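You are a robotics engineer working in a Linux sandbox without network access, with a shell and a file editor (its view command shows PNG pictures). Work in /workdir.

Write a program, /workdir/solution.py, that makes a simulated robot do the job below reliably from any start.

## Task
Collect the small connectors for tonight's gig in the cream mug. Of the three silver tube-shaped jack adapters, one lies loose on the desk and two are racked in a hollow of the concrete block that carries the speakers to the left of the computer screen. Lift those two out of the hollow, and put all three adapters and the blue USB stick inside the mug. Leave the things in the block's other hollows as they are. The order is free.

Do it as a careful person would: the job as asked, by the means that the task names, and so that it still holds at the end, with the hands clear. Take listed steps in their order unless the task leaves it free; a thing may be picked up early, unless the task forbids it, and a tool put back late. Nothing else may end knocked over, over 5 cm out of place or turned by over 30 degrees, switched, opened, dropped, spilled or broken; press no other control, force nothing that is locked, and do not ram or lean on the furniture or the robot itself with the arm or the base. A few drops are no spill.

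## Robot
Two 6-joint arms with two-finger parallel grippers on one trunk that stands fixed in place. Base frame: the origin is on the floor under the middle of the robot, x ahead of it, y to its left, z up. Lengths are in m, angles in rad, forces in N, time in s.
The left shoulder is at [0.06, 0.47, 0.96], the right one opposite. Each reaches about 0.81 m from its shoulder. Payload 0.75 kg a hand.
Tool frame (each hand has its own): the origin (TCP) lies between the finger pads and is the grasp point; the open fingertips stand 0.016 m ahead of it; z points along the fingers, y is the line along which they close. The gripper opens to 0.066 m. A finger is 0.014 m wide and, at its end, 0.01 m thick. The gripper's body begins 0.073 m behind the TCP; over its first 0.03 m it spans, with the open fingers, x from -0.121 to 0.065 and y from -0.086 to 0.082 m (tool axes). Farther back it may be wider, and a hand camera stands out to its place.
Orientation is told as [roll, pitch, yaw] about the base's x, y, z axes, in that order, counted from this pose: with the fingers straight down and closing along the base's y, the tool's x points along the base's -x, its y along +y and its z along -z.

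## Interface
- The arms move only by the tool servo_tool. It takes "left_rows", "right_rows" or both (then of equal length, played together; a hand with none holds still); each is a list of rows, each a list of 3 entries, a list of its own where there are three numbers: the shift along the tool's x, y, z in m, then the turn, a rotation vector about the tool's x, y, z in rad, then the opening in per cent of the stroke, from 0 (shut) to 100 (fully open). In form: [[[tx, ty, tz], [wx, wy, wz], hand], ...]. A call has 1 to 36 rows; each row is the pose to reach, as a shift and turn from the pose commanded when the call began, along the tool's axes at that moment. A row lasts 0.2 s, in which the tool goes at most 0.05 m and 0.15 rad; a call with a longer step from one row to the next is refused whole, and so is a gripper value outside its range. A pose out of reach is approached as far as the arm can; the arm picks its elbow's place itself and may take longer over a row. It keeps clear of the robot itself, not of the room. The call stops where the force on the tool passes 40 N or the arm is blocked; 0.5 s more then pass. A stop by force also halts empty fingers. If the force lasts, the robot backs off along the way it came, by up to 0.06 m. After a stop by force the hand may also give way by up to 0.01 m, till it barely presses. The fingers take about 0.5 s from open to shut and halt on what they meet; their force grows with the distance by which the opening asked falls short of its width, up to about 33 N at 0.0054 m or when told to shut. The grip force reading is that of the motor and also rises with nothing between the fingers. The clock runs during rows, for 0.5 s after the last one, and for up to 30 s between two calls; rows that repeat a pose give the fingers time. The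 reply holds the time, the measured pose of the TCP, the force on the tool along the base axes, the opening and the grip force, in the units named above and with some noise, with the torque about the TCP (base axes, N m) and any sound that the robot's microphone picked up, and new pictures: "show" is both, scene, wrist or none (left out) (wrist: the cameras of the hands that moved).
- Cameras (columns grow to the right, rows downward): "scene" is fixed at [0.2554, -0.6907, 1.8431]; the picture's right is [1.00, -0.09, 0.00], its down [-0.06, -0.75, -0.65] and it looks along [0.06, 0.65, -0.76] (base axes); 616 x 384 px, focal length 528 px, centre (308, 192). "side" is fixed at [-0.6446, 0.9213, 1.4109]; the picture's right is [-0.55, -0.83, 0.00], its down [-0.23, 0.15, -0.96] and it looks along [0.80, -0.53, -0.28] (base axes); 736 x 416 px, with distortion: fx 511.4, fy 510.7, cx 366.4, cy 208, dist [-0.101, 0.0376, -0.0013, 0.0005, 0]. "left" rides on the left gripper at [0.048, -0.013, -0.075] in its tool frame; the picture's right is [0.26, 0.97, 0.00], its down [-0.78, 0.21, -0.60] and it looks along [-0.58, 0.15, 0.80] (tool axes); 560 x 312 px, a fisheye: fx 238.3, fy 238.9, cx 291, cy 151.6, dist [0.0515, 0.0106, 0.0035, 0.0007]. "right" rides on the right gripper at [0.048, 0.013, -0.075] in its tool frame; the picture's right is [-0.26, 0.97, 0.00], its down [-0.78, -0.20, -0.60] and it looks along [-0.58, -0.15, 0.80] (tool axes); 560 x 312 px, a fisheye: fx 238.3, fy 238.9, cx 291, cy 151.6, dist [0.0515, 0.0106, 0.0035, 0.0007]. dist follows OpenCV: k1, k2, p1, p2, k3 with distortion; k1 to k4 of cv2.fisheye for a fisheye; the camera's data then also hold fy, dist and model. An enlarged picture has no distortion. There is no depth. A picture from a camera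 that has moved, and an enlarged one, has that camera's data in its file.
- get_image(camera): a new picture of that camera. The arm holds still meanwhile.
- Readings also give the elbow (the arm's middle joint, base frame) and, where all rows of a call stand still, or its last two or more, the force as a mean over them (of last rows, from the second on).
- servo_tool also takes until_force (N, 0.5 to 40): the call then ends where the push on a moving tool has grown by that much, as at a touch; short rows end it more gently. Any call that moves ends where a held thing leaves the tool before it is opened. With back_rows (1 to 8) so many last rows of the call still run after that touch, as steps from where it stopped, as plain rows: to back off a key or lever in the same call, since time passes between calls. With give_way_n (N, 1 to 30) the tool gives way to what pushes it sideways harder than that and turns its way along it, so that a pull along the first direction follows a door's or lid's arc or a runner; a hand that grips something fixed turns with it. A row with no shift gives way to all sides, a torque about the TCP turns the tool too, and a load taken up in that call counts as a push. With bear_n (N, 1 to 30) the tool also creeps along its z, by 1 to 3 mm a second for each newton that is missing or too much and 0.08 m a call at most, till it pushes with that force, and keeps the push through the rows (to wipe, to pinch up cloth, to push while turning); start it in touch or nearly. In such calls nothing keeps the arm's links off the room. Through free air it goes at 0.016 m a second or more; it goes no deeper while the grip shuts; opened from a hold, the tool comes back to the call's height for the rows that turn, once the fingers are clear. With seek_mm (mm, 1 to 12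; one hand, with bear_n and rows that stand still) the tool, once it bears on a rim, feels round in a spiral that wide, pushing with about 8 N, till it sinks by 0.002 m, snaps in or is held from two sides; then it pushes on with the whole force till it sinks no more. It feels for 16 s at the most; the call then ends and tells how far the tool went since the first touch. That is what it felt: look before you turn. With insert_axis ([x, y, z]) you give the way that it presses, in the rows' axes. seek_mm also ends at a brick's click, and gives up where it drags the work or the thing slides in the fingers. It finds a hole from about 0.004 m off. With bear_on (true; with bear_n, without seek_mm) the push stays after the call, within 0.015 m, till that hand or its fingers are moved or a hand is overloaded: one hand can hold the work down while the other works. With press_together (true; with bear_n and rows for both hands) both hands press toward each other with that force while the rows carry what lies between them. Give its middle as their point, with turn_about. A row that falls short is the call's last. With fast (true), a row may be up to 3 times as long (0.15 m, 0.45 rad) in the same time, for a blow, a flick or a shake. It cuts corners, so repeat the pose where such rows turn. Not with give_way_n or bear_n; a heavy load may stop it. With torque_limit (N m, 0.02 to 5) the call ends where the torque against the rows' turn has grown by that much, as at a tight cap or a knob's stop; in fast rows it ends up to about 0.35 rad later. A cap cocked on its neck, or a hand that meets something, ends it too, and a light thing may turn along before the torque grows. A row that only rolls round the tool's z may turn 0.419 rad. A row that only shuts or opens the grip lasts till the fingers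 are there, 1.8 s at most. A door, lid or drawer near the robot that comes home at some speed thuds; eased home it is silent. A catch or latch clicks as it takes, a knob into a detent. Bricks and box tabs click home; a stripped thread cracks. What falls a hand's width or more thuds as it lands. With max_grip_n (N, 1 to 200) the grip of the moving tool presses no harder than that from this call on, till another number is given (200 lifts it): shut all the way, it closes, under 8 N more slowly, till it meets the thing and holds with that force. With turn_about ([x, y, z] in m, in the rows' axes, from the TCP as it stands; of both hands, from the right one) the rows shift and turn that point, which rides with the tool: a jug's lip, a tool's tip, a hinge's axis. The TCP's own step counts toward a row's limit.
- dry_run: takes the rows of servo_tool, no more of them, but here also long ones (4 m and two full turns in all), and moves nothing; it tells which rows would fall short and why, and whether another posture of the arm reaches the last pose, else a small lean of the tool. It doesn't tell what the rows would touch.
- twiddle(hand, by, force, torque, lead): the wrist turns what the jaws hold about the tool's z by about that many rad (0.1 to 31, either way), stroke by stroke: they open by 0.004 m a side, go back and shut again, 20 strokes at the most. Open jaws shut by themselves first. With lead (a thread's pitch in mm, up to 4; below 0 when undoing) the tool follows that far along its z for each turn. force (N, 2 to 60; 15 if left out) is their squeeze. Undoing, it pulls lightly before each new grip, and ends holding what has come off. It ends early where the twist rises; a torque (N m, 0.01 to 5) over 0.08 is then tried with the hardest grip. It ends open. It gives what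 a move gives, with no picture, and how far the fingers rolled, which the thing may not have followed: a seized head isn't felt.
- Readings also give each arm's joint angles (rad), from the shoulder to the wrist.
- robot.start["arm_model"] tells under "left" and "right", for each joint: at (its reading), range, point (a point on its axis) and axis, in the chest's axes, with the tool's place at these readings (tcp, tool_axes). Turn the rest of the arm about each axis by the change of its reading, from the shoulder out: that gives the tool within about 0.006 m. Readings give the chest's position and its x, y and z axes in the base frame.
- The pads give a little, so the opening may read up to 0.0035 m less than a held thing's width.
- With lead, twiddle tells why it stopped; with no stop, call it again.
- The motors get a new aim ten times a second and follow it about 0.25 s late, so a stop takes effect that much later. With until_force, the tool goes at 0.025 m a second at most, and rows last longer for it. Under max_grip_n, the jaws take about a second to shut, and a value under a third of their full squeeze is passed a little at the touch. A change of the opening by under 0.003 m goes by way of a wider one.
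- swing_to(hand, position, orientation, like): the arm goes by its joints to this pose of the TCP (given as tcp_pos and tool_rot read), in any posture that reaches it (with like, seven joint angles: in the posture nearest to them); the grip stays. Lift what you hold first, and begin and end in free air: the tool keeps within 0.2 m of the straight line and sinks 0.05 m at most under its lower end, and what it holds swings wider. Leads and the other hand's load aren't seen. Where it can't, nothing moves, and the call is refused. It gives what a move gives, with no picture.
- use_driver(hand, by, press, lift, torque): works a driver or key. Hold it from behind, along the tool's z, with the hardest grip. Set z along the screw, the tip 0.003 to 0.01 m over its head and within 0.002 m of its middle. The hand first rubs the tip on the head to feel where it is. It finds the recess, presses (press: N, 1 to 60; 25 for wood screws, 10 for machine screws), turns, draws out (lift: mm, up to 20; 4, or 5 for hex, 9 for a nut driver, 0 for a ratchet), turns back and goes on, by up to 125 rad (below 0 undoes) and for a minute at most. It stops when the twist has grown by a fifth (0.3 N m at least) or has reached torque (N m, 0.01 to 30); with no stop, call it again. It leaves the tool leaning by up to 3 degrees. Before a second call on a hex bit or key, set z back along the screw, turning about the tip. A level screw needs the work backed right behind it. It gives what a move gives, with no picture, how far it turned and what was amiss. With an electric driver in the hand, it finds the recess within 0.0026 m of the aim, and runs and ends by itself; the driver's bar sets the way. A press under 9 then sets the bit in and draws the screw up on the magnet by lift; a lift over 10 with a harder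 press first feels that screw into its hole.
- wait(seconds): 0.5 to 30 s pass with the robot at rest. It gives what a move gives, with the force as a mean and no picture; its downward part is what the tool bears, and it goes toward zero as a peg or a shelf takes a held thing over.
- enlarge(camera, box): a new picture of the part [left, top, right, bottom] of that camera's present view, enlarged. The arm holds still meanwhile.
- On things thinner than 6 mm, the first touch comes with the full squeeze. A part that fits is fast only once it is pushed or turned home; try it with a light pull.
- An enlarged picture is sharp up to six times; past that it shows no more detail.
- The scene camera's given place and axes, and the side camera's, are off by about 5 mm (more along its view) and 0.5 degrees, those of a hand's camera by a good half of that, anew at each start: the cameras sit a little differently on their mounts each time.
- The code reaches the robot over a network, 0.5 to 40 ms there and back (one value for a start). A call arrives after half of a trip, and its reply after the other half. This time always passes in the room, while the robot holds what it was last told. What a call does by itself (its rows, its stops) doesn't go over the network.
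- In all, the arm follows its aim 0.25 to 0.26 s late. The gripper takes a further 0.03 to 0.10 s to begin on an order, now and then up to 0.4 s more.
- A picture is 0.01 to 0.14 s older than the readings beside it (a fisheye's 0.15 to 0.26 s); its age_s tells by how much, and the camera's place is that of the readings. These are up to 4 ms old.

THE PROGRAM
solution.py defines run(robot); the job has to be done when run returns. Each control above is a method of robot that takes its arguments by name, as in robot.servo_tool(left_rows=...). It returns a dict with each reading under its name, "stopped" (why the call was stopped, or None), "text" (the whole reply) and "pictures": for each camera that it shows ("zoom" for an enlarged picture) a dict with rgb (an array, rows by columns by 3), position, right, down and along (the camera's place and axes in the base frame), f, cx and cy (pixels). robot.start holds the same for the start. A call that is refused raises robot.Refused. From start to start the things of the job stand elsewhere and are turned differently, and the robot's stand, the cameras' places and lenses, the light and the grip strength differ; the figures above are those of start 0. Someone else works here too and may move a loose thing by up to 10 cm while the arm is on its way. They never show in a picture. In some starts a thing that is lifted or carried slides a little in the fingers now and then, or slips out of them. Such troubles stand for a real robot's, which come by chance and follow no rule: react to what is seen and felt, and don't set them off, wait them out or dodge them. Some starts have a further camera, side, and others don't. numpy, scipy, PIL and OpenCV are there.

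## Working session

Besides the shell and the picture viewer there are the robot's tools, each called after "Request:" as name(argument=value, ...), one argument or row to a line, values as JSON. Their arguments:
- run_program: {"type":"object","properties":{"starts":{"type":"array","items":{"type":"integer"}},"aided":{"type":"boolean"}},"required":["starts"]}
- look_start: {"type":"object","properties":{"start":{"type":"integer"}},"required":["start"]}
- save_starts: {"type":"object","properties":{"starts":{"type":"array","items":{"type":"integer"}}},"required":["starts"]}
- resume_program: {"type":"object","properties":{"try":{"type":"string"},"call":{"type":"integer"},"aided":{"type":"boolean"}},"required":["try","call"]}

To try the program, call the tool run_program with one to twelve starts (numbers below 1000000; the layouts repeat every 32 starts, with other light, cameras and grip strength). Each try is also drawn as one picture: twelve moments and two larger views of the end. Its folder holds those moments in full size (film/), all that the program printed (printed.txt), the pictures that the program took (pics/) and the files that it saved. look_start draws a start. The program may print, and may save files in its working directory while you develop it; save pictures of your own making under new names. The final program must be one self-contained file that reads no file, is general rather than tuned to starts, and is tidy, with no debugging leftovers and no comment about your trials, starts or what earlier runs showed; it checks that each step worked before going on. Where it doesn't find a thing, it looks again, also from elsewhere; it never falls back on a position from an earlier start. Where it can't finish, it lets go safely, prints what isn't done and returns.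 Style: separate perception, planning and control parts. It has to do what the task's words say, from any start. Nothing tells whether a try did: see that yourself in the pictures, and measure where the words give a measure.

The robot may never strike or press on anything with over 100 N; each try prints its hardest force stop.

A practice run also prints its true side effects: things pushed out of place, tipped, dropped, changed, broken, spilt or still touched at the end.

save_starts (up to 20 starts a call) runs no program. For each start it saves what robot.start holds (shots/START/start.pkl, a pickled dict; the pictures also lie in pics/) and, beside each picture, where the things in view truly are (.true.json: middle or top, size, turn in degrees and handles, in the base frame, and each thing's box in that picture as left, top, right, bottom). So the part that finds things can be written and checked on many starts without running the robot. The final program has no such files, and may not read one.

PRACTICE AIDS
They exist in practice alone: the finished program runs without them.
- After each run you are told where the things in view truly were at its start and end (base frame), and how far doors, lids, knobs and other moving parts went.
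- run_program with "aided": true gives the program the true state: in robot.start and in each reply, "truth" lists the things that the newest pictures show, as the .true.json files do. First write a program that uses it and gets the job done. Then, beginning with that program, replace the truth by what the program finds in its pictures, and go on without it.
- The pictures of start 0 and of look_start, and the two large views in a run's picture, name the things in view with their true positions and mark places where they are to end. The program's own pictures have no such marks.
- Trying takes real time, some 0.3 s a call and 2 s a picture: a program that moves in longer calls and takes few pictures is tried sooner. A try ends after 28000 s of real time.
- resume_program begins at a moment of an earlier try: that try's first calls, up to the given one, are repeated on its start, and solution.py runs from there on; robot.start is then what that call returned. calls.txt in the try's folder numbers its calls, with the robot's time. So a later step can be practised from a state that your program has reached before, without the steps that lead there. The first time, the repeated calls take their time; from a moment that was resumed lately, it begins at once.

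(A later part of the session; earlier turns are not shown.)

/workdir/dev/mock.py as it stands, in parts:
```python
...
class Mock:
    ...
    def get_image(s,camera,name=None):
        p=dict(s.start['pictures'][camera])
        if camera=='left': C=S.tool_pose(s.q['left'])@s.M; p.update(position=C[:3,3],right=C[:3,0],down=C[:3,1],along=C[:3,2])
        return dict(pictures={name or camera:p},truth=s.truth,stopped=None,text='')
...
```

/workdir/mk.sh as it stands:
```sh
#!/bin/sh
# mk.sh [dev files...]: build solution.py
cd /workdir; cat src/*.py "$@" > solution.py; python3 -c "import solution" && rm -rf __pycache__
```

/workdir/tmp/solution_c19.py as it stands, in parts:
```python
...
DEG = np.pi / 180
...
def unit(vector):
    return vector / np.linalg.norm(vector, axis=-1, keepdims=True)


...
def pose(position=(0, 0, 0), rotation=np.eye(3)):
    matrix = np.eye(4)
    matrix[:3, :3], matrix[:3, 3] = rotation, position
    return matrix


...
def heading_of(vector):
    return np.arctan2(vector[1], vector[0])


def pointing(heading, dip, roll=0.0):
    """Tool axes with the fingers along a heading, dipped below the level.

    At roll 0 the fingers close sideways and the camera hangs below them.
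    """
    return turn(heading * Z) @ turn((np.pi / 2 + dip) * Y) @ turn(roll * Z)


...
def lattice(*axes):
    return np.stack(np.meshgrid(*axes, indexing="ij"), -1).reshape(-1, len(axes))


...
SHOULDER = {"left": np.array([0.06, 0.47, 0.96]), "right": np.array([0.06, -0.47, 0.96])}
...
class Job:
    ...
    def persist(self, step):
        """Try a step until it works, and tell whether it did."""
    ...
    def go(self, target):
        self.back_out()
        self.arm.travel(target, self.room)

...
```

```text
truly, at the start (base frame, m): jack adapter middle [0.642, 0.283, 1.0], turned -58.0 degrees; mug middle [0.461, -0.057, 0.847], turned 33.0 degrees; jack adapter middle [0.664, 0.25, 1.0], turned -60.0 degrees; jack adapter middle [0.474, 0.13, 0.806], turned -90.0 degrees; usb stick middle [0.546, 0.07, 0.804], turned -90.0 degrees; ctrl key middle [0.44, -0.289, 0.807], slid to -0.0 (shut 0.0, open 0.002); fn key middle [0.439, -0.313, 0.807], slid to -0.0 (shut 0.0, open 0.002); shift key middle [0.458, -0.299, 0.809], slid to -0.0 (shut 0.0, open 0.002); alt key middle [0.439, -0.336, 0.807], slid to -0.0 (shut 0.0, open 0.002); caps key middle [0.476, -0.295, 0.81], slid to -0.0 (shut 0.0, open 0.002); z key middle [0.457, -0.329, 0.809], slid to -0.0 (shut 0.0, open 0.002); a key middle [0.475, -0.321, 0.81], slid to -0.0 (shut 0.0, open 0.002); tab key middle [0.494, -0.293, 0.812], slid to -0.0 (shut 0.0, open 0.002); x key middle [0.456, -0.348, 0.809], slid to -0.0 (shut 0.0, open 0.002); s key middle [0.475, -0.339, 0.81], slid to -0.0 (shut 0.0, open 0.002); q key middle [0.494, -0.316, 0.812], slid to -0.0 (shut 0.0, open 0.002)
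truly, at the end (base frame, m): jack adapter middle [0.426, -0.051, 0.831], turned -133.0 degrees; mug middle [0.461, -0.057, 0.847], turned 33.0 degrees; jack adapter middle [0.455, -0.066, 0.813], turned 64.0 degrees; jack adapter middle [0.436, -0.065, 0.82], turned -10.0 degrees; usb stick middle [0.453, -0.074, 0.842], turned 35.0 degrees; recorder power button middle [0.556, 0.314, 0.875], slid to -0.0 (shut 0.0, open 0.002); recorder new button middle [0.56, 0.296, 0.875], slid to -0.0 (shut 0.0, open 0.002); recorder check button middle [0.564, 0.278, 0.875], slid to -0.0 (shut 0.0, open 0.002); recorder play button middle [0.568, 0.26, 0.875], slid to -0.0 (shut 0.0, open 0.002); recorder record button middle [0.572, 0.242, 0.875], slid to -0.0 (shut 0.0, open 0.002); portable recorder middle [0.588, 0.283, 0.848], turned -78.0 degrees; pocket tuner middle [0.711, 0.176, 1.013], turned -59.0 degrees; left key middle [0.433, -0.561, 0.807], slid to -0.0 (shut 0.0, open 0.002); down key middle [0.432, -0.58, 0.807], slid to -0.0 (shut 0.0, open 0.002); ctrl key middle [0.434, -0.529, 0.807], slid to -0.0 (shut 0.0, open 0.002); right key middle [0.432, -0.599, 0.807], slid to -0.0 (shut 0.0, open 0.002)
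truly, parts that move: ctrl key slides from 0 (shut) to 2 (open) mm: -0 at the start, -0 to -0 on the way, -0 at the end; fn key slides from 0 (shut) to 2 (open) mm: -0 at the start, -0 to -0 on the way, -0 at the end; shift key slides from 0 (shut) to 2 (open) mm: -0 at the start, -0 to -0 on the way, -0 at the end; alt key slides from 0 (shut) to 2 (open) mm: -0 at the start, -0 to -0 on the way, -0 at the end; caps key slides from 0 (shut) to 2 (open) mm: -0 at the start, -0 to -0 on the way, -0 at the end; z key slides from 0 (shut) to 2 (open) mm: -0 at the start, -0 to -0 on the way, -0 at the end; a key slides from 0 (shut) to 2 (open) mm: -0 at the start, -0 to -0 on the way, -0 at the end; tab key slides from 0 (shut) to 2 (open) mm: -0 at the start, -0 to -0 on the way, -0 at the end
A jack adapter is in the mug.
A jack adapter is in the mug.
A jack adapter is in the mug.
A USB stick is in the mug.
All four connectors are in the mug.

start 420: the program ran to its end; ended at 471 s after 258 calls; force stops 0; side effects: none; picture: runs/091_start420/film.png
truly, at the start (base frame, m): jack adapter middle [0.642, 0.283, 1.0], turned -58.0 degrees; mug middle [0.446, 0.039, 0.847], turned 91.0 degrees; jack adapter middle [0.664, 0.25, 1.0], turned -60.0 degrees; jack adapter middle [0.474, 0.13, 0.806], turned -90.0 degrees; usb stick middle [0.546, 0.07, 0.804], turned -90.0 degrees; floor lamp switch middle [0.585, 0.93, 0.991], turned to 24.0 degrees (shut 0.0, open 24.0); ctrl key middle [0.44, -0.289, 0.807], slid to -0.0 (shut 0.0, open 0.002); piano f 2 key middle [0.391, -0.119, 0.73], turned to -0.0 degrees (shut 0.0, open 3.0); piano e 2 key middle [0.392, -0.097, 0.73], turned to -0.0 degrees (shut 0.0, open 3.0); piano g 2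 key middle [0.392, -0.143, 0.73], turned to -0.0 degrees (shut 0.0, open 3.0); piano d 2 key middle [0.393, -0.072, 0.731], turned to -0.0 degrees (shut 0.0, open 3.0); piano c 2 key middle [0.392, -0.048, 0.73], turned to -0.0 degrees (shut 0.0, open 3.0); piano a 2 key middle [0.392, -0.167, 0.73], turned to -0.0 degrees (shut 0.0, open 3.0); shift key middle [0.458, -0.299, 0.809], slid to -0.0 (shut 0.0, open 0.002); piano b 2 key middle [0.391, -0.191, 0.73], turned to -0.0 degrees (shut 0.0, open 3.0); fn key middle [0.439, -0.313, 0.807], slid to -0.0 (shut 0.0, open 0.002)
truly, at the end (base frame, m): jack adapter middle [0.45, 0.02, 0.813], turned -125.0 degrees; mug middle [0.445, 0.037, 0.847], turned 86.0 degrees; jack adapter middle [0.455, 0.033, 0.812], turned 55.0 degrees; jack adapter middle [0.43, 0.017, 0.813], turned 29.0 degrees; usb stick middle [0.453, 0.016, 0.82], turned -25.0 degrees; recorder new button middle [0.56, 0.296, 0.875], slid to -0.0 (shut 0.0, open 0.002); recorder power button middle [0.556, 0.314, 0.875], slid to -0.0 (shut 0.0, open 0.002); recorder check button middle [0.564, 0.278, 0.875], slid to -0.0 (shut 0.0, open 0.002); recorder play button middle [0.568, 0.26, 0.875], slid to -0.0 (shut 0.0, open 0.002); recorder record button middle [0.572, 0.242, 0.875], slid to -0.0 (shut 0.0, open 0.002); portable recorder middle [0.588, 0.283, 0.848], turned -78.0 degrees; pocket tuner middle [0.711, 0.176, 1.013], turned -59.0 degrees; left key middle [0.433, -0.561, 0.807], slid to -0.0 (shut 0.0, open 0.002); ctrl key middle [0.433, -0.529, 0.807], slid to -0.0 (shut 0.0, open 0.002); down key middle [0.432, -0.58, 0.807], slid to -0.0 (shut 0.0, open 0.002); right key middle [0.432, -0.599, 0.807], slid to -0.0 (shut 0.0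, open 0.002)
truly, parts that move: floor lamp switch turns from 0 (shut) to 24 (open) degrees: 24 at the start, 24 to 24 on the way, 24 at the end; ctrl key slides from 0 (shut) to 2 (open) mm: -0 at the start, -0 to -0 on the way, -0 at the end; piano f 2 key turns from 0 (shut) to 3 (open) degrees: -0 at the start, -0 to -0 on the way, -0 at the end; piano e 2 key turns from 0 (shut) to 3 (open) degrees: -0 at the start, -0 to -0 on the way, -0 at the end; piano g 2 key turns from 0 (shut) to 3 (open) degrees: -0 at the start, -0 to -0 on the way, -0 at the end; piano d 2 key turns from 0 (shut) to 3 (open) degrees: -0 at the start, -0 to -0 on the way, -0 at the end; piano c 2 key turns from 0 (shut) to 3 (open) degrees: -0 at the start, -0 to -0 on the way, -0 at the end; piano a 2 key turns from 0 (shut) to 3 (open) degrees: -0 at the start, -0 to -0 on the way, -0 at the end
A jack adapter is in the mug.
A jack adapter is in the mug.
A jack adapter is in the mug.
A USB stick is in the mug.
All four connectors are in the mug.

start 421: the program ran to its end; ended at 397 s after 208 calls; force stops 0; side effects: none; picture: runs/091_start421/film.png
truly, at the start (base frame, m): jack adapter middle [0.592, 0.333, 1.0], turned -58.0 degrees; mug middle [0.397, -0.054, 0.847], turned -154.0 degrees; jack adapter middle [0.614, 0.3, 1.0], turned -60.0 degrees; jack adapter middle [0.424, 0.18, 0.806], turned -90.0 degrees; usb stick middle [0.496, 0.12, 0.804], turned -90.0 degrees; ctrl key middle [0.39, -0.239, 0.807], slid to -0.0 (shut 0.0, open 0.002); shift key middle [0.408, -0.249, 0.809], slid to -0.0 (shut 0.0, open 0.002); fn key middle [0.389, -0.263, 0.807], slid to -0.0 (shut 0.0, open 0.002); caps key middle [0.426, -0.245, 0.81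], slid to -0.0 (shut 0.0, open 0.002); alt key middle [0.389, -0.286, 0.807], slid to -0.0 (shut 0.0, open 0.002); tab key middle [0.444, -0.243, 0.812], slid to -0.0 (shut 0.0, open 0.002); z key middle [0.407, -0.279, 0.809], slid to -0.0 (shut 0.0, open 0.002); a key middle [0.425, -0.271, 0.81], slid to -0.0 (shut 0.0, open 0.002); tick key middle [0.462, -0.239, 0.814], slid to -0.0 (shut 0.0, open 0.002); q key middle [0.444, -0.266, 0.812], slid to -0.0 (shut 0.0, open 0.002); x key middle [0.406, -0.298, 0.809], slid to -0.0 (shut 0.0, open 0.002)
truly, at the end (base frame, m): jack adapter middle [0.398, -0.051, 0.812], turned -153.0 degrees; mug middle [0.397, -0.054, 0.847], turned -154.0 degrees; jack adapter middle [0.429, -0.042, 0.813], turned -164.0 degrees; jack adapter middle [0.421, -0.051, 0.812], turned -151.0 degrees; usb stick middle [0.407, -0.043, 0.818], turned 8.0 degrees; recorder record button middle [0.522, 0.292, 0.875], slid to -0.0 (shut 0.0, open 0.002); recorder play button middle [0.518, 0.31, 0.875], slid to -0.0 (shut 0.0, open 0.002); recorder check button middle [0.514, 0.328, 0.875], slid to -0.0 (shut 0.0, open 0.002); recorder new button middle [0.51, 0.346, 0.875], slid to -0.0 (shut 0.0, open 0.002); recorder power button middle [0.506, 0.364, 0.875], slid to -0.0 (shut 0.0, open 0.002); portable recorder middle [0.538, 0.333, 0.848], turned -78.0 degrees; pocket tuner middle [0.661, 0.226, 1.013], turned -59.0 degrees; right key middle [0.382, -0.549, 0.807], slid to -0.0 (shut 0.0, open 0.002); pad 0 key middle [0.381, -0.581, 0.807], slid to -0.0 (shut 0.0, open 0.002); down key middle [0.382, -0.53, 0.807], slid to -0.0 (shut 0.0, open 0.002); left key middle [0.383, -0.511, 0.807], slid to -0.0 (shut 0.0, open 0.002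)
truly, parts that move: ctrl key slides from 0 (shut) to 2 (open) mm: -0 at the start, -0 to -0 on the way, -0 at the end; shift key slides from 0 (shut) to 2 (open) mm: -0 at the start, -0 to -0 on the way, -0 at the end; fn key slides from 0 (shut) to 2 (open) mm: -0 at the start, -0 to -0 on the way, -0 at the end; caps key slides from 0 (shut) to 2 (open) mm: -0 at the start, -0 to -0 on the way, -0 at the end; alt key slides from 0 (shut) to 2 (open) mm: -0 at the start, -0 to -0 on the way, -0 at the end; tab key slides from 0 (shut) to 2 (open) mm: -0 at the start, -0 to -0 on the way, -0 at the end; z key slides from 0 (shut) to 2 (open) mm: -0 at the start, -0 to -0 on the way, -0 at the end; a key slides from 0 (shut) to 2 (open) mm: -0 at the start, -0 to -0 on the way, -0 at the end
A jack adapter is in the mug.
A jack adapter is in the mug.
Setback: the mug is not where it was
A jack adapter is in the mug.
A USB stick is in the mug.
All four connectors are in the mug.
```

```bash
cd /workdir
ls runs/091_start414/pics/*.png | xargs -n1 basename | tr '\n' ' '; sed -n 1862,2010p solution.py; sed -n 1325,1394p solution.py
```

```text
000_left.png 000_right.png 000_scene.png 000_side.png 010_left.png 011_zoom.png 013_zoom.png 017_left.png 022_left.png 025_left.png 028_left.png 031_left.png 032_zoom.png 035_left.png 036_zoom.png 038_left.png 039_zoom.png 043_left.png 047_left.png 057_left.png 061_left.png 062_zoom.png 064_left.png 065_zoom.png 067_left.png 068_zoom.png 075_left.png 079_left.png 089_left.png 092_left.png 103_left.png 106_left.png 107_zoom.png 109_left.png 110_zoom.png 113_left.png 114_zoom.png 122_right.png 126_right.png 127_zoom.png 130_right.png 131_zoom.png 135_right.png 156_right.png 160_right.png 161_zoom.png 164_right.png 165_zoom.png 168_right.png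 190_left.png 191_zoom.png 195_left.png 196_zoom.png 198_left.png 199_zoom.png 201_left.png 202_zoom.png 213_left.png 215_left.png 216_left.png 217_zoom.png 220_left.png 221_left.png 222_zoom.png 224_left.png 225_left.png 226_zoom.png 231_left.png 235_left.png 239_left.png 244_left.png 249_left.png 258_left.png 259_left.png 260_zoom.png 262_left.png 263_left.png 264_zoom.png 266_left.png 267_left.png 268_zoom.png 276_right.png 277_zoom.png 282_right.png 283_zoom.png 285_right.png 286_zoom.png 290_right.png 291_zoom.png 315_right.png 316_zoom.png 321_left.png 324_left.png 325_zoom.png 327_left.png 328_zoom.png 330_left.png 331_zoom.png 337_left.png 341_left.png 349_left.png 353_left.png 361_left.png 364_left.png 365_zoom.png 367_left.png 368_zoom.png 370_left.png 371_zoom.png 376_left.png 377_zoom.png 379_left.png 382_left.png 384_left.png 394_left.png 399_left.png 401_left.png 409_left.png 413_left.png 414_zoom.png 416_left.png 419_left.png 421_left.png 432_left.png 438_left.png 442_left.png 452_left.png 456_left.png 458_left.png     def use_shim(self):
        """Borrow the shim from the shelf, which only the right hand reaches, for one adapter; then put it back."""
        lend, give_back = (functools.partial(self.pass_shim, *pair, itertools.cycle(MEETINGS))
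                           for pair in ((self.helper, self.eyes), (self.eyes, self.helper)))
        self.go(backed(MEETINGS[0] @ SHIM_HOLDS["left"], 0.12))
        self.loans = self.loans - 1 if self.persist(self.take_shim) else 0
        if self.helper.arm.held and self.persist(lend):
            self.persist(self.pull_forward)
        if self.arm.held:
            self.persist(give_back)
        if self.helper.arm.held:
            self.persist(self.lay_shim_back)
        self.persist(self.park_other_arm)

    def sight_shim(self, eyes, guess, leeway, droop=8 * DEG):
        """The shim's pose near a guess, from an enlarged picture."""
        eyes.look(past_load=True)
        zoom = eyes.look_closely(around(place(guess, SHIM.points()), leeway + droop * SHIM.length / 2))
        shim, merit = follow_shim(zoom, guess, leeway, droop)
        if merit < 0.7:
            raise Setback("the shim is not where it was")
        return shim

    def sight_held_shim(self):
        shim, merit = fit_held_shim(self.eyes.look(past_load=True), self.arm.tool @ self.arm.held.pose)
        if merit < 0.4:
            raise Setback("the shim was not made out in the fingers")
        self.arm.held = Item(SHIM, inverse(self.arm.tool) @ shim)

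    def search_shim(self):
        eyes, arm = self.helper, self.helper.arm
        for ahead, left, round_by in SHELF_SPOTS:
            spot = place(self.room.frame, (ahead, left, BLOCK_FOOT))
            tool = plan_view(self.room, spot, round_by, arm.side)
            if tool is not None:
                arm.travel(tool, self.room)
                arm.set_opening(STROKE)
                shim, merit = find_shim(eyes.look(), spot, 0.12)
                if merit > 0.7:
                    return shim
        raise Setback("no shim was found on the shelf")

    def take_shim(self):
        """Grip the shim's end by its edges; if the hand cannot get square to it, rake the shim nearer first."""
        arm, shim = self.helper.arm, self.stand_before_shim(self.search_shim(), OVER_SHIM)
        if self.shim_home is None:
            self.shim_home = shim
        for _ in range(MOST_RAKES):
            rake = plan_rake(shim, self.shim_home)
            if not rake:
                break
            start, way = rake
            self.land(start, 0)
            arm.bear_down(way)
            self.back_out()
            shim = self.stand_before_shim(shifted(shim, 0.5 * way), OVER_SHIM)
        shim = self.stand_before_shim(shim, plan_shim_grip(shim))
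        hold = plan_shim_grip(shim)
        arm.move(backed(shim @ hold, 0.06), within=0.002)
        shim, _ = fit_shim(self.helper.look(), shim, [0.004] * 3 + [0.005] * 3)
        self.land(shim @ hold, SHIM_OPENING)
        arm.set_opening(SHIM.width + 0.008)
        arm.bear_down()
        self.grip_shim(arm)
        self.shim_borrowed = True
        self.back_out()

    def stand_before_shim(self, shim, tool):
        """Look at the shim from where the way to a pose in its frame begins."""
        self.helper.arm.travel(backed(shim @ tool, 0.11), self.room)
        self.helper.arm.set_opening(STROKE)
        return self.sight_shim(self.helper, shim, 0.03)

    def land(self, tool, opening):
        """Bring the right hand down on the shelf."""
        arm, self.way_out = self.helper.arm, self.leave_shelf
        arm.set_opening(opening)
        arm.move(shifted(tool, 0.016 * Z), within=0.0015)
        arm.touch_down(0.05)

    def grip_shim(self, arm):
        if not arm.feels_something() or abs(arm.opening - SHIM.width) > 0.004:
            arm.set_opening(SHIM_OPENING)
            raise Setback("the fingers did not get the shim")
        arm.held = Item(SHIM, inverse(SHIM_HOLDS[arm.side]))

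    def leave_shelf(self):
        arm = self.helper.arm
        arm.move(shifted(arm.tool, 0.01 * Z), 0.025, 0.005)
        arm.move(shifted(backed(arm.tool, 0.04), 0.03 * Z), 0.1, 0.01)

    def pass_shim(self, giver, taker, meetings):
        """Hand the shim over in the air: the giver holds it out, and the taker steers round its free end."""
        if not giver.arm.held:
            raise Setback("the shim is lost")
        arm, shim = taker.arm, next(meetings)
        hold, (look, droop) = SHIM_HOLDS[arm.side], SHIM_LOOKS[arm.side]
        self.back_out()
        arm.travel(backed(shim @ look, 0.04), self.room)
        arm.set_opening(STROKE)
        giver.arm.travel(shim @ inverse(giver.arm.held.pose), self.room)
        arm.move(shim @ look, 0.1, 0.003)
        shim = self.sight_shim(taker, shim, 0.054, droop)
        arm.move(backed(shim @ hold, 0.11), 0.1, 0.01)
        self.way_out = functools.partial(arm.move, arm.tool, 0.1, 0.01)
        for distance, leeway in ((0.07, 0.018), (0.035, 0.009)):
            arm.move(backed(shim @ hold, distance), within=0.0015)
            shim = self.sight_shim(taker, shim, leeway)
        arm.move(shim @ hold, within=0.0015)
        with contextlib.suppress(Setback):      # the last look is a flat one, and only refines the aim
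            shim = self.sight_shim(taker, shim, 0.009)
        arm.move(shim @ hold)
        self.grip_shim(arm)
        self.way_out = None
        giver.arm.release(SHIM_OPENING)
        giver.arm.move(backed(giver.arm.tool, 0.1), 0.1, 0.01)

    def pull_forward(self):
        """Stroke the nearest adapter to the front with the shim, until the fingers can get at one."""
        for _ in range(MOST_STROKES):
            faces = self.look_into_hollow() if self.arm.held else []
            if not faces or any(is_handy(self.room, face) for face in faces):
                return
            high, low, down, drawn = plan_stroke(self.room, self.arm.held, self.arm.opening, faces[0])
            self.enter(high, self.arm.held.at(0), faces[0])
            self.steer(low, 0.002)
            self.arm.press(self.room.block @ down)
            self.arm.press(self.room.block @ drawn, 0.025)
            self.arm.move(self.room.block @ shifted(drawn, (0.002, 0, 0.013)), within=0.002)

    def lay_shim_back(self):
        arm, shim = self.helper.arm, plan_shim_return(self.shim_home)
        if arm.held:
            tool = shim @ SHIM_HOLDS[arm.side]
            arm.travel(shifted(backed(tool, 0.07), 0.02 * Z), self.room)
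            self.land(shifted(tool, 0.008 * Z), 0)
            arm.release(0.03)
            self.back_out()
        self.stand_before_shim(shim, OVER_SHIM)
        self.shim_borrowed = False

    # --- the desk ------------------------------------------------------------

    def desk_views(self, spots):
        """Look at these spots of the desk one after the other: yields the spot and the picture."""
        for ahead, left, round_by in spots:
            spot = self.room.spot(ahead, left)
            tool = plan_view(self.room, spot, round_by)
            if tool is not None:
    "right": hand_at((0.022, 0, -0.006), 40 * DEG),
    "left": hand_at((SHIM.length - 0.02, 0, -0.001), 0, np.pi, TIP)}
SHIM_LOOKS = {      # its pose for the first look when it is handed the shim, and how far that may then droop
    "right": (backed(SHIM_HOLDS["right"], 0.1), 8 * DEG),
    "left": (hand_at((SHIM.length + 0.03, 0, -0.11), 0, np.pi, TIP), 24 * DEG)}
MEETINGS = [        # the shim's poses for changing hands
    pose((0.33, -0.07, 1.11), turn(way * DEG * Z) @ turn(-rise * DEG * Y)) for way, rise in ((90, 8), (100, 12))]
MOST_RAKED = 0.064      # how far the shim's end may come to the front without its middle leaving the shelf
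OVERHANG = 0.0105       # how far a barrel may stand over the hollow's edge
PIN_TOP = AXIS_HEIGHT + ADAPTER.plug_width / 2


def stretch(tool):
    """How much farther a pose takes the right wrist from its shoulder than the arm works well."""
    return max(np.linalg.norm(place(tool, -WRIST_TO_TCP * Z) - SHOULDER["right"]) - 0.558, 0)


def plan_rake(shim, home):
    """The shut right hand's pose just behind the shim's end and its way to the front; None if that is of no use."""
    way = min(MOST_RAKED - np.linalg.norm((shim - home)[:2, 3]), 0.032)
    if way < 0.015 or stretch(shim @ SHIM_HOLDS["right"]) < 0.028:
        return None
    starts = [shim @ hand_at((0.02, -0.026, -SHIM.height / 2), dip, yaw)
              for dip, yaw in lattice(span(40, 26, -2), (-75, -60)) * DEG]
    start = min(starts, key=stretch)
    if stretch(start) > 0.036:
        raise Setback("the shim is out of reach")
    return start, (way + 0.012) * shim[:3, 1] * [1, 1, 0]


def plan_shim_grip(shim):
    """The right hand's pose at the lying shim's end, in its frame. If need be it is skewed; the grip turns the shim."""
    heel = place(SHIM_HOLDS["right"], HEEL) + 0.004 * Z
    grips = [hand_at(heel, 40 * DEG, yaw) for yaw in span(0, -27, -3) * DEG]
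    return min(grips, key=lambda grip: max(stretch(shim @ grip), 0.014))


def plan_shim_return(home):
    """The pose for laying the shim back: as near to the one it had as the right hand reaches with ease."""
    nearer = unit((SHOULDER["right"] - home[:3, 3]) * [1, 1, 0])
    middle = SHIM.length / 2 * X
    options = [(np.hypot(angle, 13 * shift), shifted(home @ level_pose(middle, angle) @ pose(-middle), shift * nearer))
               for angle, shift in lattice(span(0, -22, -2) * DEG, span(0, 0.033, 0.003))]
    return min(options, key=lambda option: option[0] + 10 * stretch(option[1] @ SHIM_HOLDS["right"]))[1]


def plan_stroke(room, held, opening, face):
    """The hand's poses with the shim high and low over an adapter, on its barrel's far edge, and drawn to the front.

    The tip goes in high, since the shim may pivot in the fingers. An adapter too close to a wall for the
    fingers is drawn over the edge of the hollow.
    """
    tip, beyond = place(held.pose, -SHIM.height / 2 * Z), span(0.014, 0.005, -0.001)
    spots = [face[0] + ADAPTER.body_length, np.clip(face[1], -0.029, 0.029), PIN_TOP] + np.outer(beyond, X)
    costs, pitch = 3 * ((beyond[0] - beyond) / 0.008) ** 2, np.arcsin(-held.pose[0, 0])
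    high, low, down = (best_slant(room, spots + height * Z, costs, tip, opening, span(-8, 26, 1) * DEG,
                                  slope * DEG - pitch, 0.001, held=held)
                       for height, slope in ((0.018, 3), (0.008, 20), (0, 20)))
    if low is None or down is None:
        raise Setback("the shim does not reach the adapter")
    goal = 0.006 if face[0] > 0.03 or is_handy(room, np.r_[0.01, face[1:]]) else -OVERHANG
    return (high or low).tool, low.tool, shifted(down.tool, -0.003 * Z), shifted(down.tool, (goal - face[0], 0, -0.005))


# =============================================================================
# Control
# =============================================================================

ROW_TIME = 0.2
EMPTY = 0.003       # shut fingers that read less than this hold nothing
```

View /workdir/runs/091_start414/film.png

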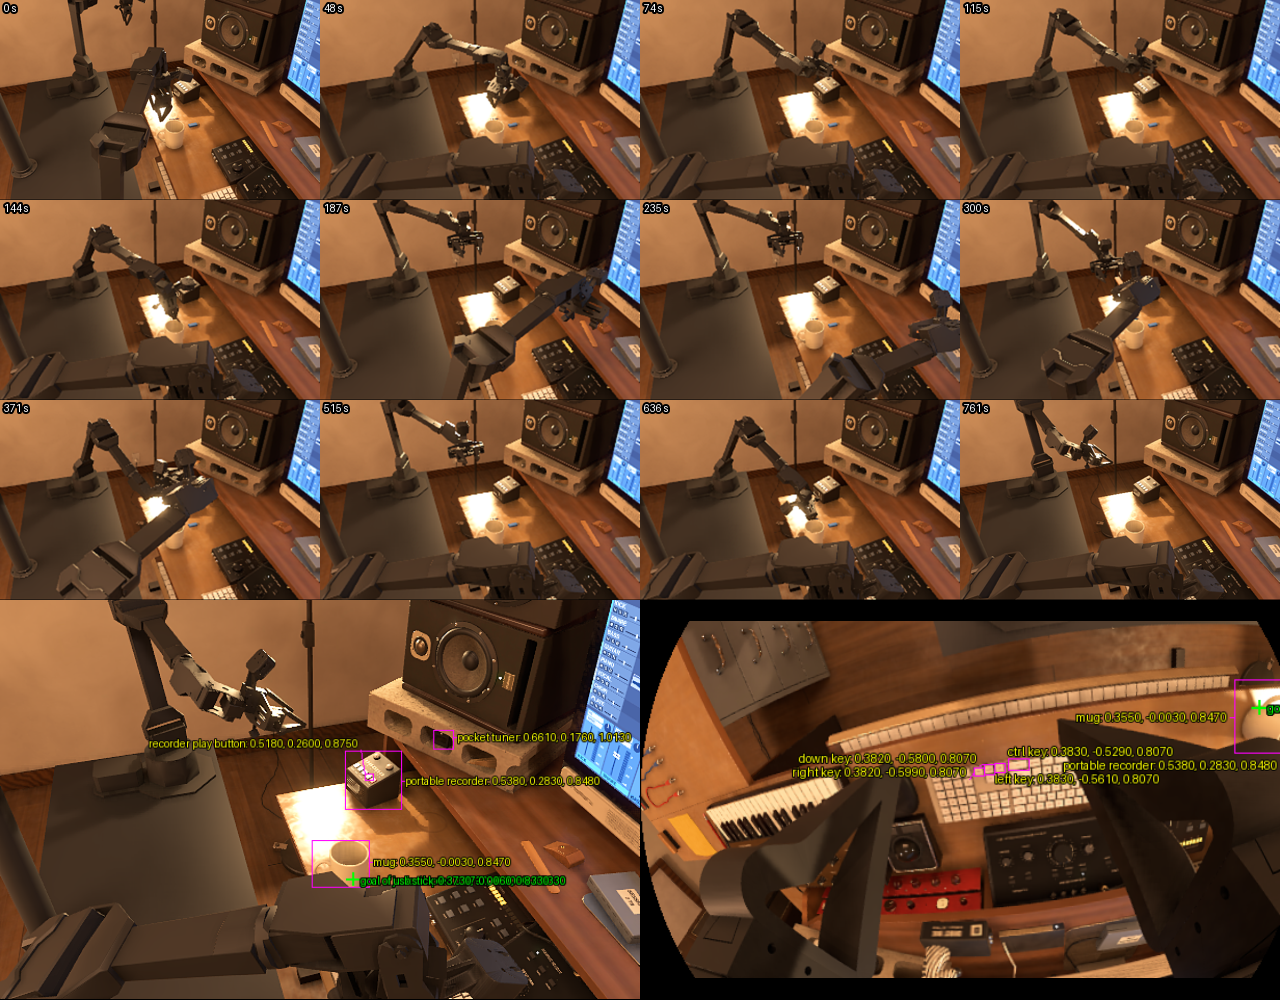

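```bash
cd /workdir; python3 - <<'E'
import glob, cv2, numpy as np
names='122_right 130_right 135_right 156_right 160_right 164_right 168_right 315_right'.split()
ims=[]
for n in names:
    im=cv2.imread(f'runs/091_start414/pics/{n}.png'); cv2.putText(im,n,(5,15),0,0.5,(0,255,0),1); ims.append(im)
cv2.imwrite('tmp/shim414.png',np.vstack([np.hstack(ims[i:i+2]) for i in (0,2,4,6)]))
E
sed -n 104,150p runs/091_start414/calls.txt | tr '\n' ';'; grep -n "SHIM = \|SHIM_OPENING =\|^HEEL\|^TIP" solution.py
```

```text
104 197.6 s enlarge;105 205.5 s servo_tool;106 206.7 s servo_tool;107 206.7 s get_image;108 206.8 s enlarge;109 210.8 s servo_tool;110 212.3 s servo_tool;111 212.3 s get_image;112 213.7 s servo_tool;113 216.3 s servo_tool;114 217.6 s servo_tool;115 219.2 s servo_tool;116 220.9 s servo_tool;117 222.6 s servo_tool;118 224.2 s servo_tool;119 225.7 s servo_tool;120 227.1 s servo_tool;121 228.6 s servo_tool;122 229.9 s servo_tool;123 231.7 s servo_tool;124 234.3 s servo_tool;125 235.0 s swing_to;126 236.9 s servo_tool;127 239.2 s servo_tool;128 244.6 s servo_tool;129 246.1 s servo_tool;130 246.2 s get_image;131 255.1 s servo_tool;132 256.2 s servo_tool;133 256.2 s get_image;134 256.3 s enlarge;135 263.9 s servo_tool;136 265.1 s servo_tool;137 265.1 s get_image;138 265.1 s enlarge;139 268.7 s servo_tool;140 268.7 s get_image;141 270.1 s servo_tool;142 272.5 s servo_tool;143 273.9 s servo_tool;144 275.2 s servo_tool;145 276.8 s servo_tool;146 278.3 s servo_tool;147 279.6 s servo_tool;148 281.2 s servo_tool;149 282.5 s servo_tool;150 284.1 s servo_tool;181:TIP = np.array([0.0, 0.0, 0.016])           # midway between the fingertips
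182:HEEL = TIP + 0.007 * X                      # the tips' edge on the camera's side
301:SHIM = Shape("wooden shim", 0.13, 0.13, 0.018, 0.003, 0.0, (), False)
1323:SHIM_OPENING = 0.04
1614:BEHIND_SHIM = np.array([-0.08, 0, 0.043])      # how a viewpoint shifts when the hand holds the shim
1615:OVER_SHIM = hand_at((0.03, 0, 0.015), 42 * DEG, -55 * DEG)      # in the shim's frame
```

View /workdir/tmp/shim414.png

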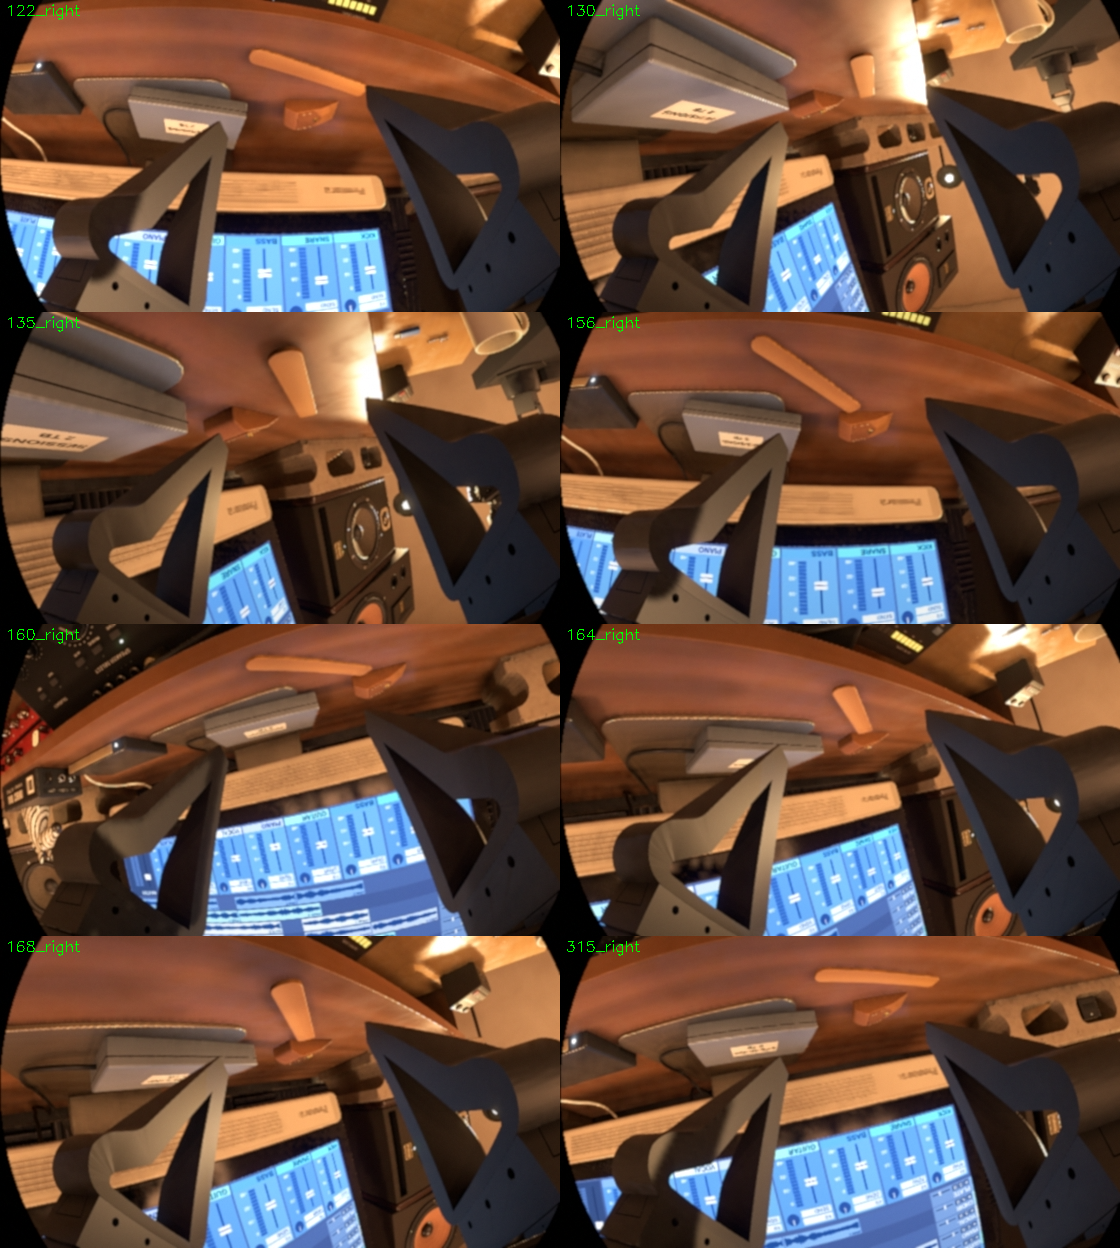

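```bash
cd /workdir; tail -1 runs/091_start415/calls.txt; tail -1 runs/091_start417/calls.txt; python3 - <<'E'
import glob, cv2, numpy as np
ims=[]
for s in (415,417):
    for f in sorted(glob.glob(f'runs/091_start{s}/pics/*_left.png'))[-6:]:
        im=cv2.imread(f); cv2.putText(im,f'{s} '+f.split('/')[-1],(5,15),0,0.5,(0,255,0),1); ims.append(im)
cv2.imwrite('tmp/last_415_417.png',np.vstack([np.hstack(ims[i:i+3]) for i in (0,3,6,9)]))
E
```

```text
511 898.1 s servo_tool
528 952.2 s servo_tool
```

View /workdir/tmp/last_415_417.png

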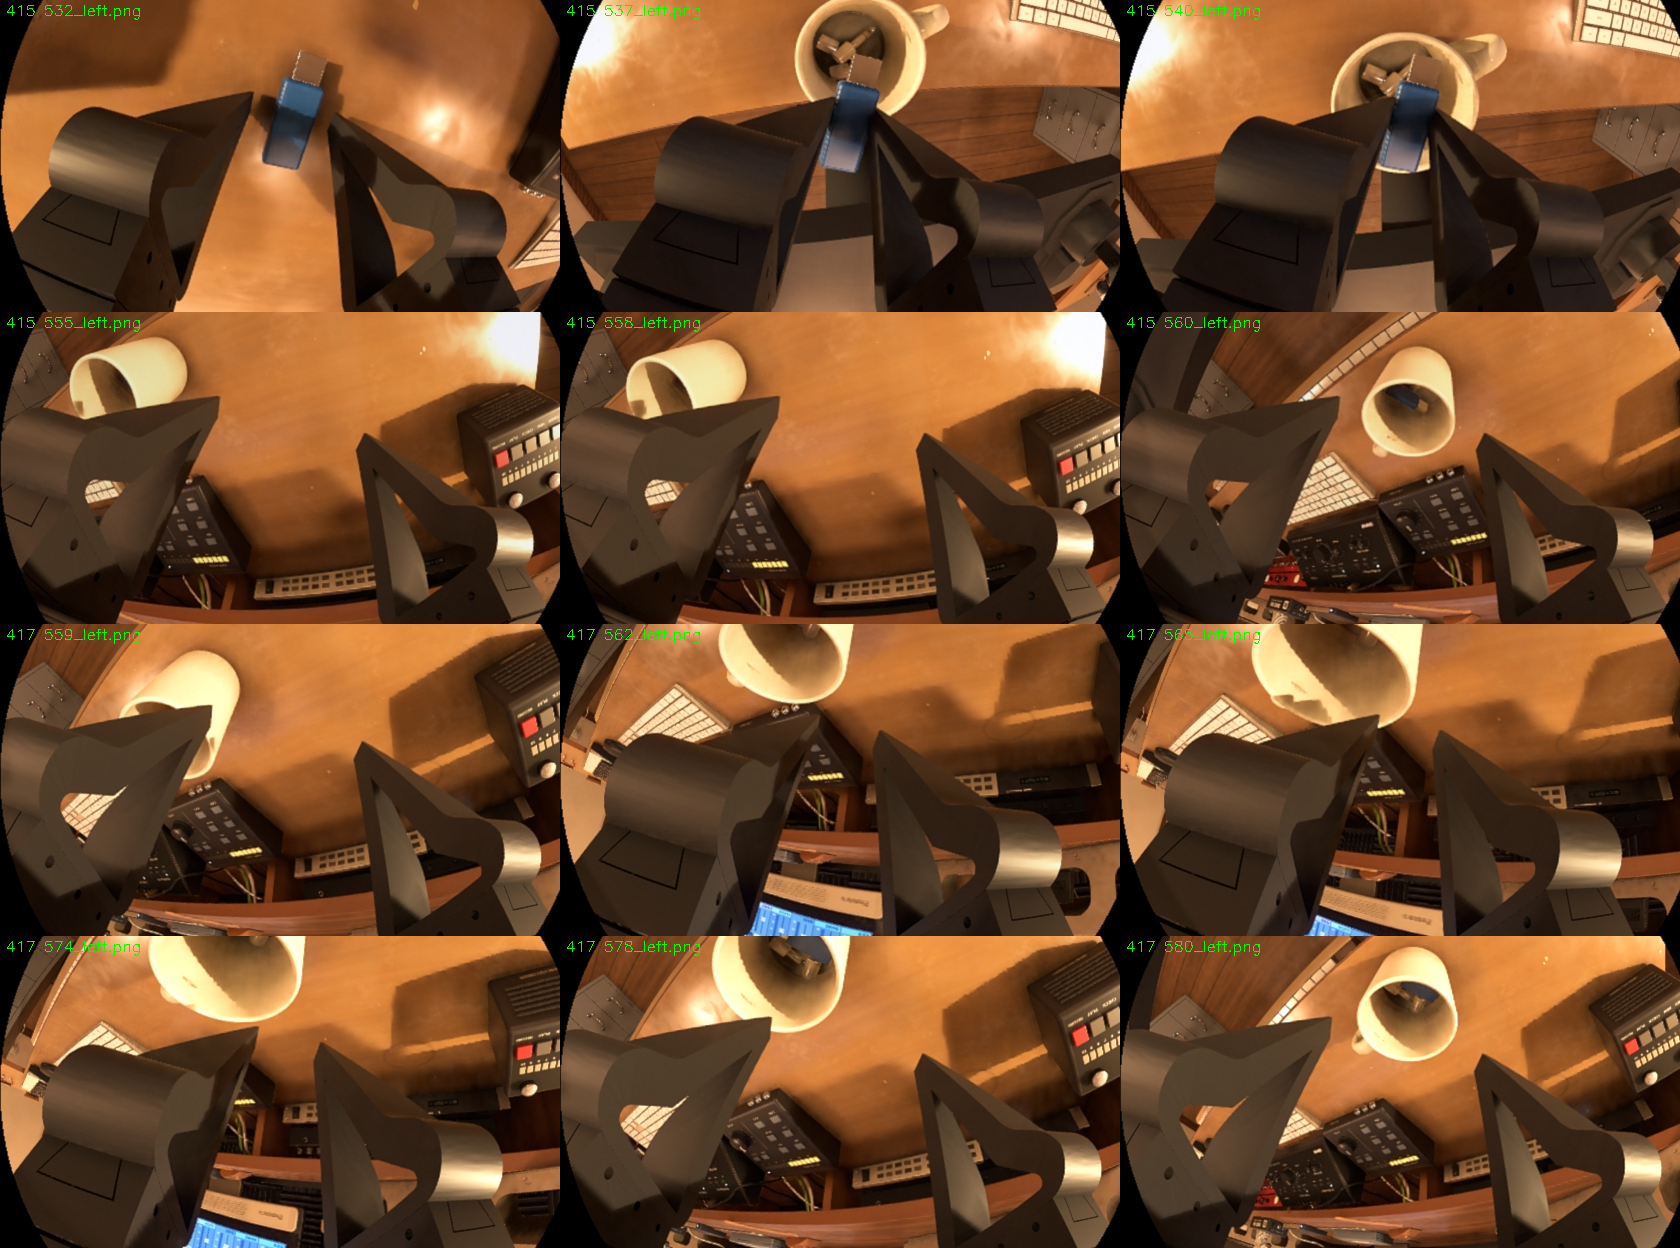

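```bash
cd /workdir; python3 - <<'E'
import glob, cv2, numpy as np
im=cv2.imread('runs/091_start415/pics/537_left.png')[0:125,225:385]
a=cv2.resize(im,None,fx=5,fy=5,interpolation=cv2.INTER_CUBIC)
a=np.clip((a/255.)**0.7*255,0,255).astype(np.uint8)
fs=sorted(glob.glob('runs/091_start417/pics/*_left.png'))[-22:-6]
ims=[]
for f in fs:
    im=cv2.imread(f); cv2.putText(im,f.split('/')[-1],(5,25),0,0.9,(0,255,0),2); ims.append(cv2.resize(im,(400,223)))
b=np.vstack([np.hstack(ims[i:i+4]) for i in (0,4,8,12)])
cv2.imwrite('tmp/mug415.png',a); cv2.imwrite('tmp/seq417.png',b)
E
```

```text
(no output)
```

View /workdir/tmp/mug415.png

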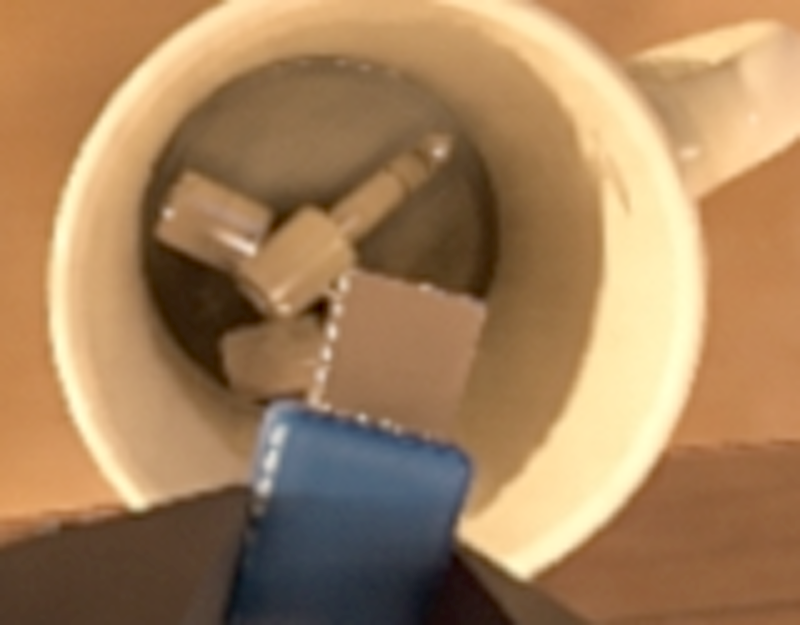

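View /workdir/tmp/seq417.png

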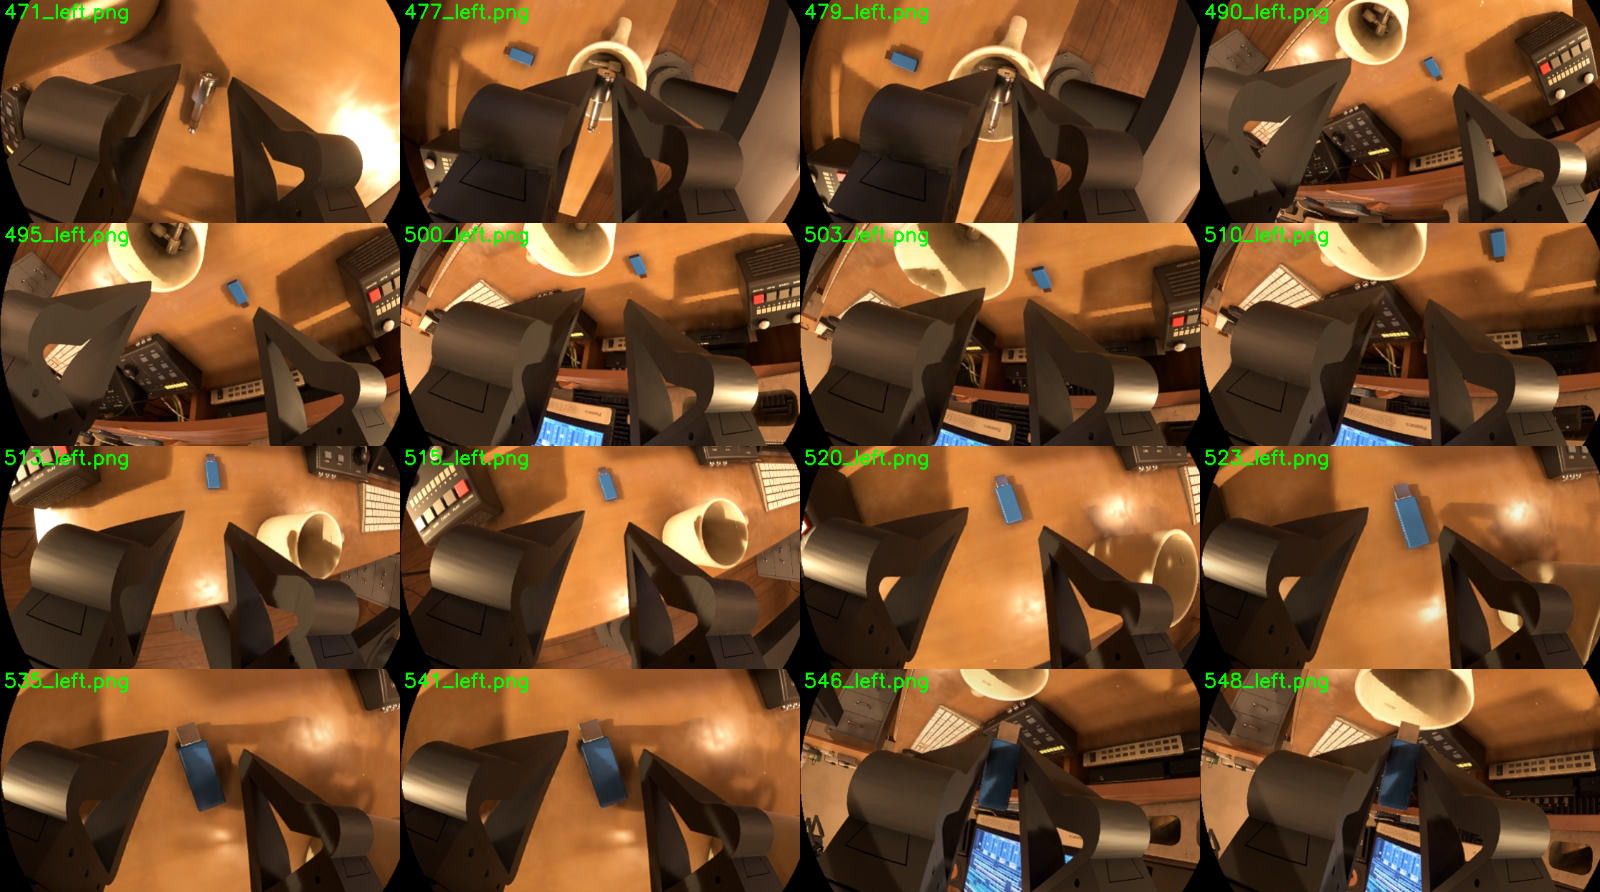

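```bash
cd /workdir; cat > tmp/peek.py <<'E'


def run(robot):
    job = Job(robot)
    for step in (job.calibrate, job.locate_block, job.locate_mug):
        job.persist(step)
    foot = job.room.mug[:3, 3]
    heading = heading_of(foot - SHOULDER["left"])
    nearer = unit((SHOULDER["left"] - foot) * [1, 1, 0])
    side = np.cross(Z, nearer)
    for aside in (0.0, 0.04, -0.04):
        for back, dip in lattice((0, 0.015, 0.03, 0.045, 0.06), (70, 62, 50, 40)):
            axes = pointing(heading, dip * DEG)
            camera = foot + back * nearer + aside * side + [0, 0, 0.26]
            tool = pose(camera - axes @ np.array([0.048, -0.013, -0.075]), axes)
            try:
                job.go(tool)
            except Setback:
                continue
            reply = robot.get_image(camera="left")
            for thing in reply.get("truth", []):
                if any(w in str(thing.get("name")) for w in ("adapter", "stick", "mug")):
                    print(str(thing)[:70])
            print("--", back, dip)
            break
E
./mk.sh tmp/peek.py
```

```text
(no output)
```

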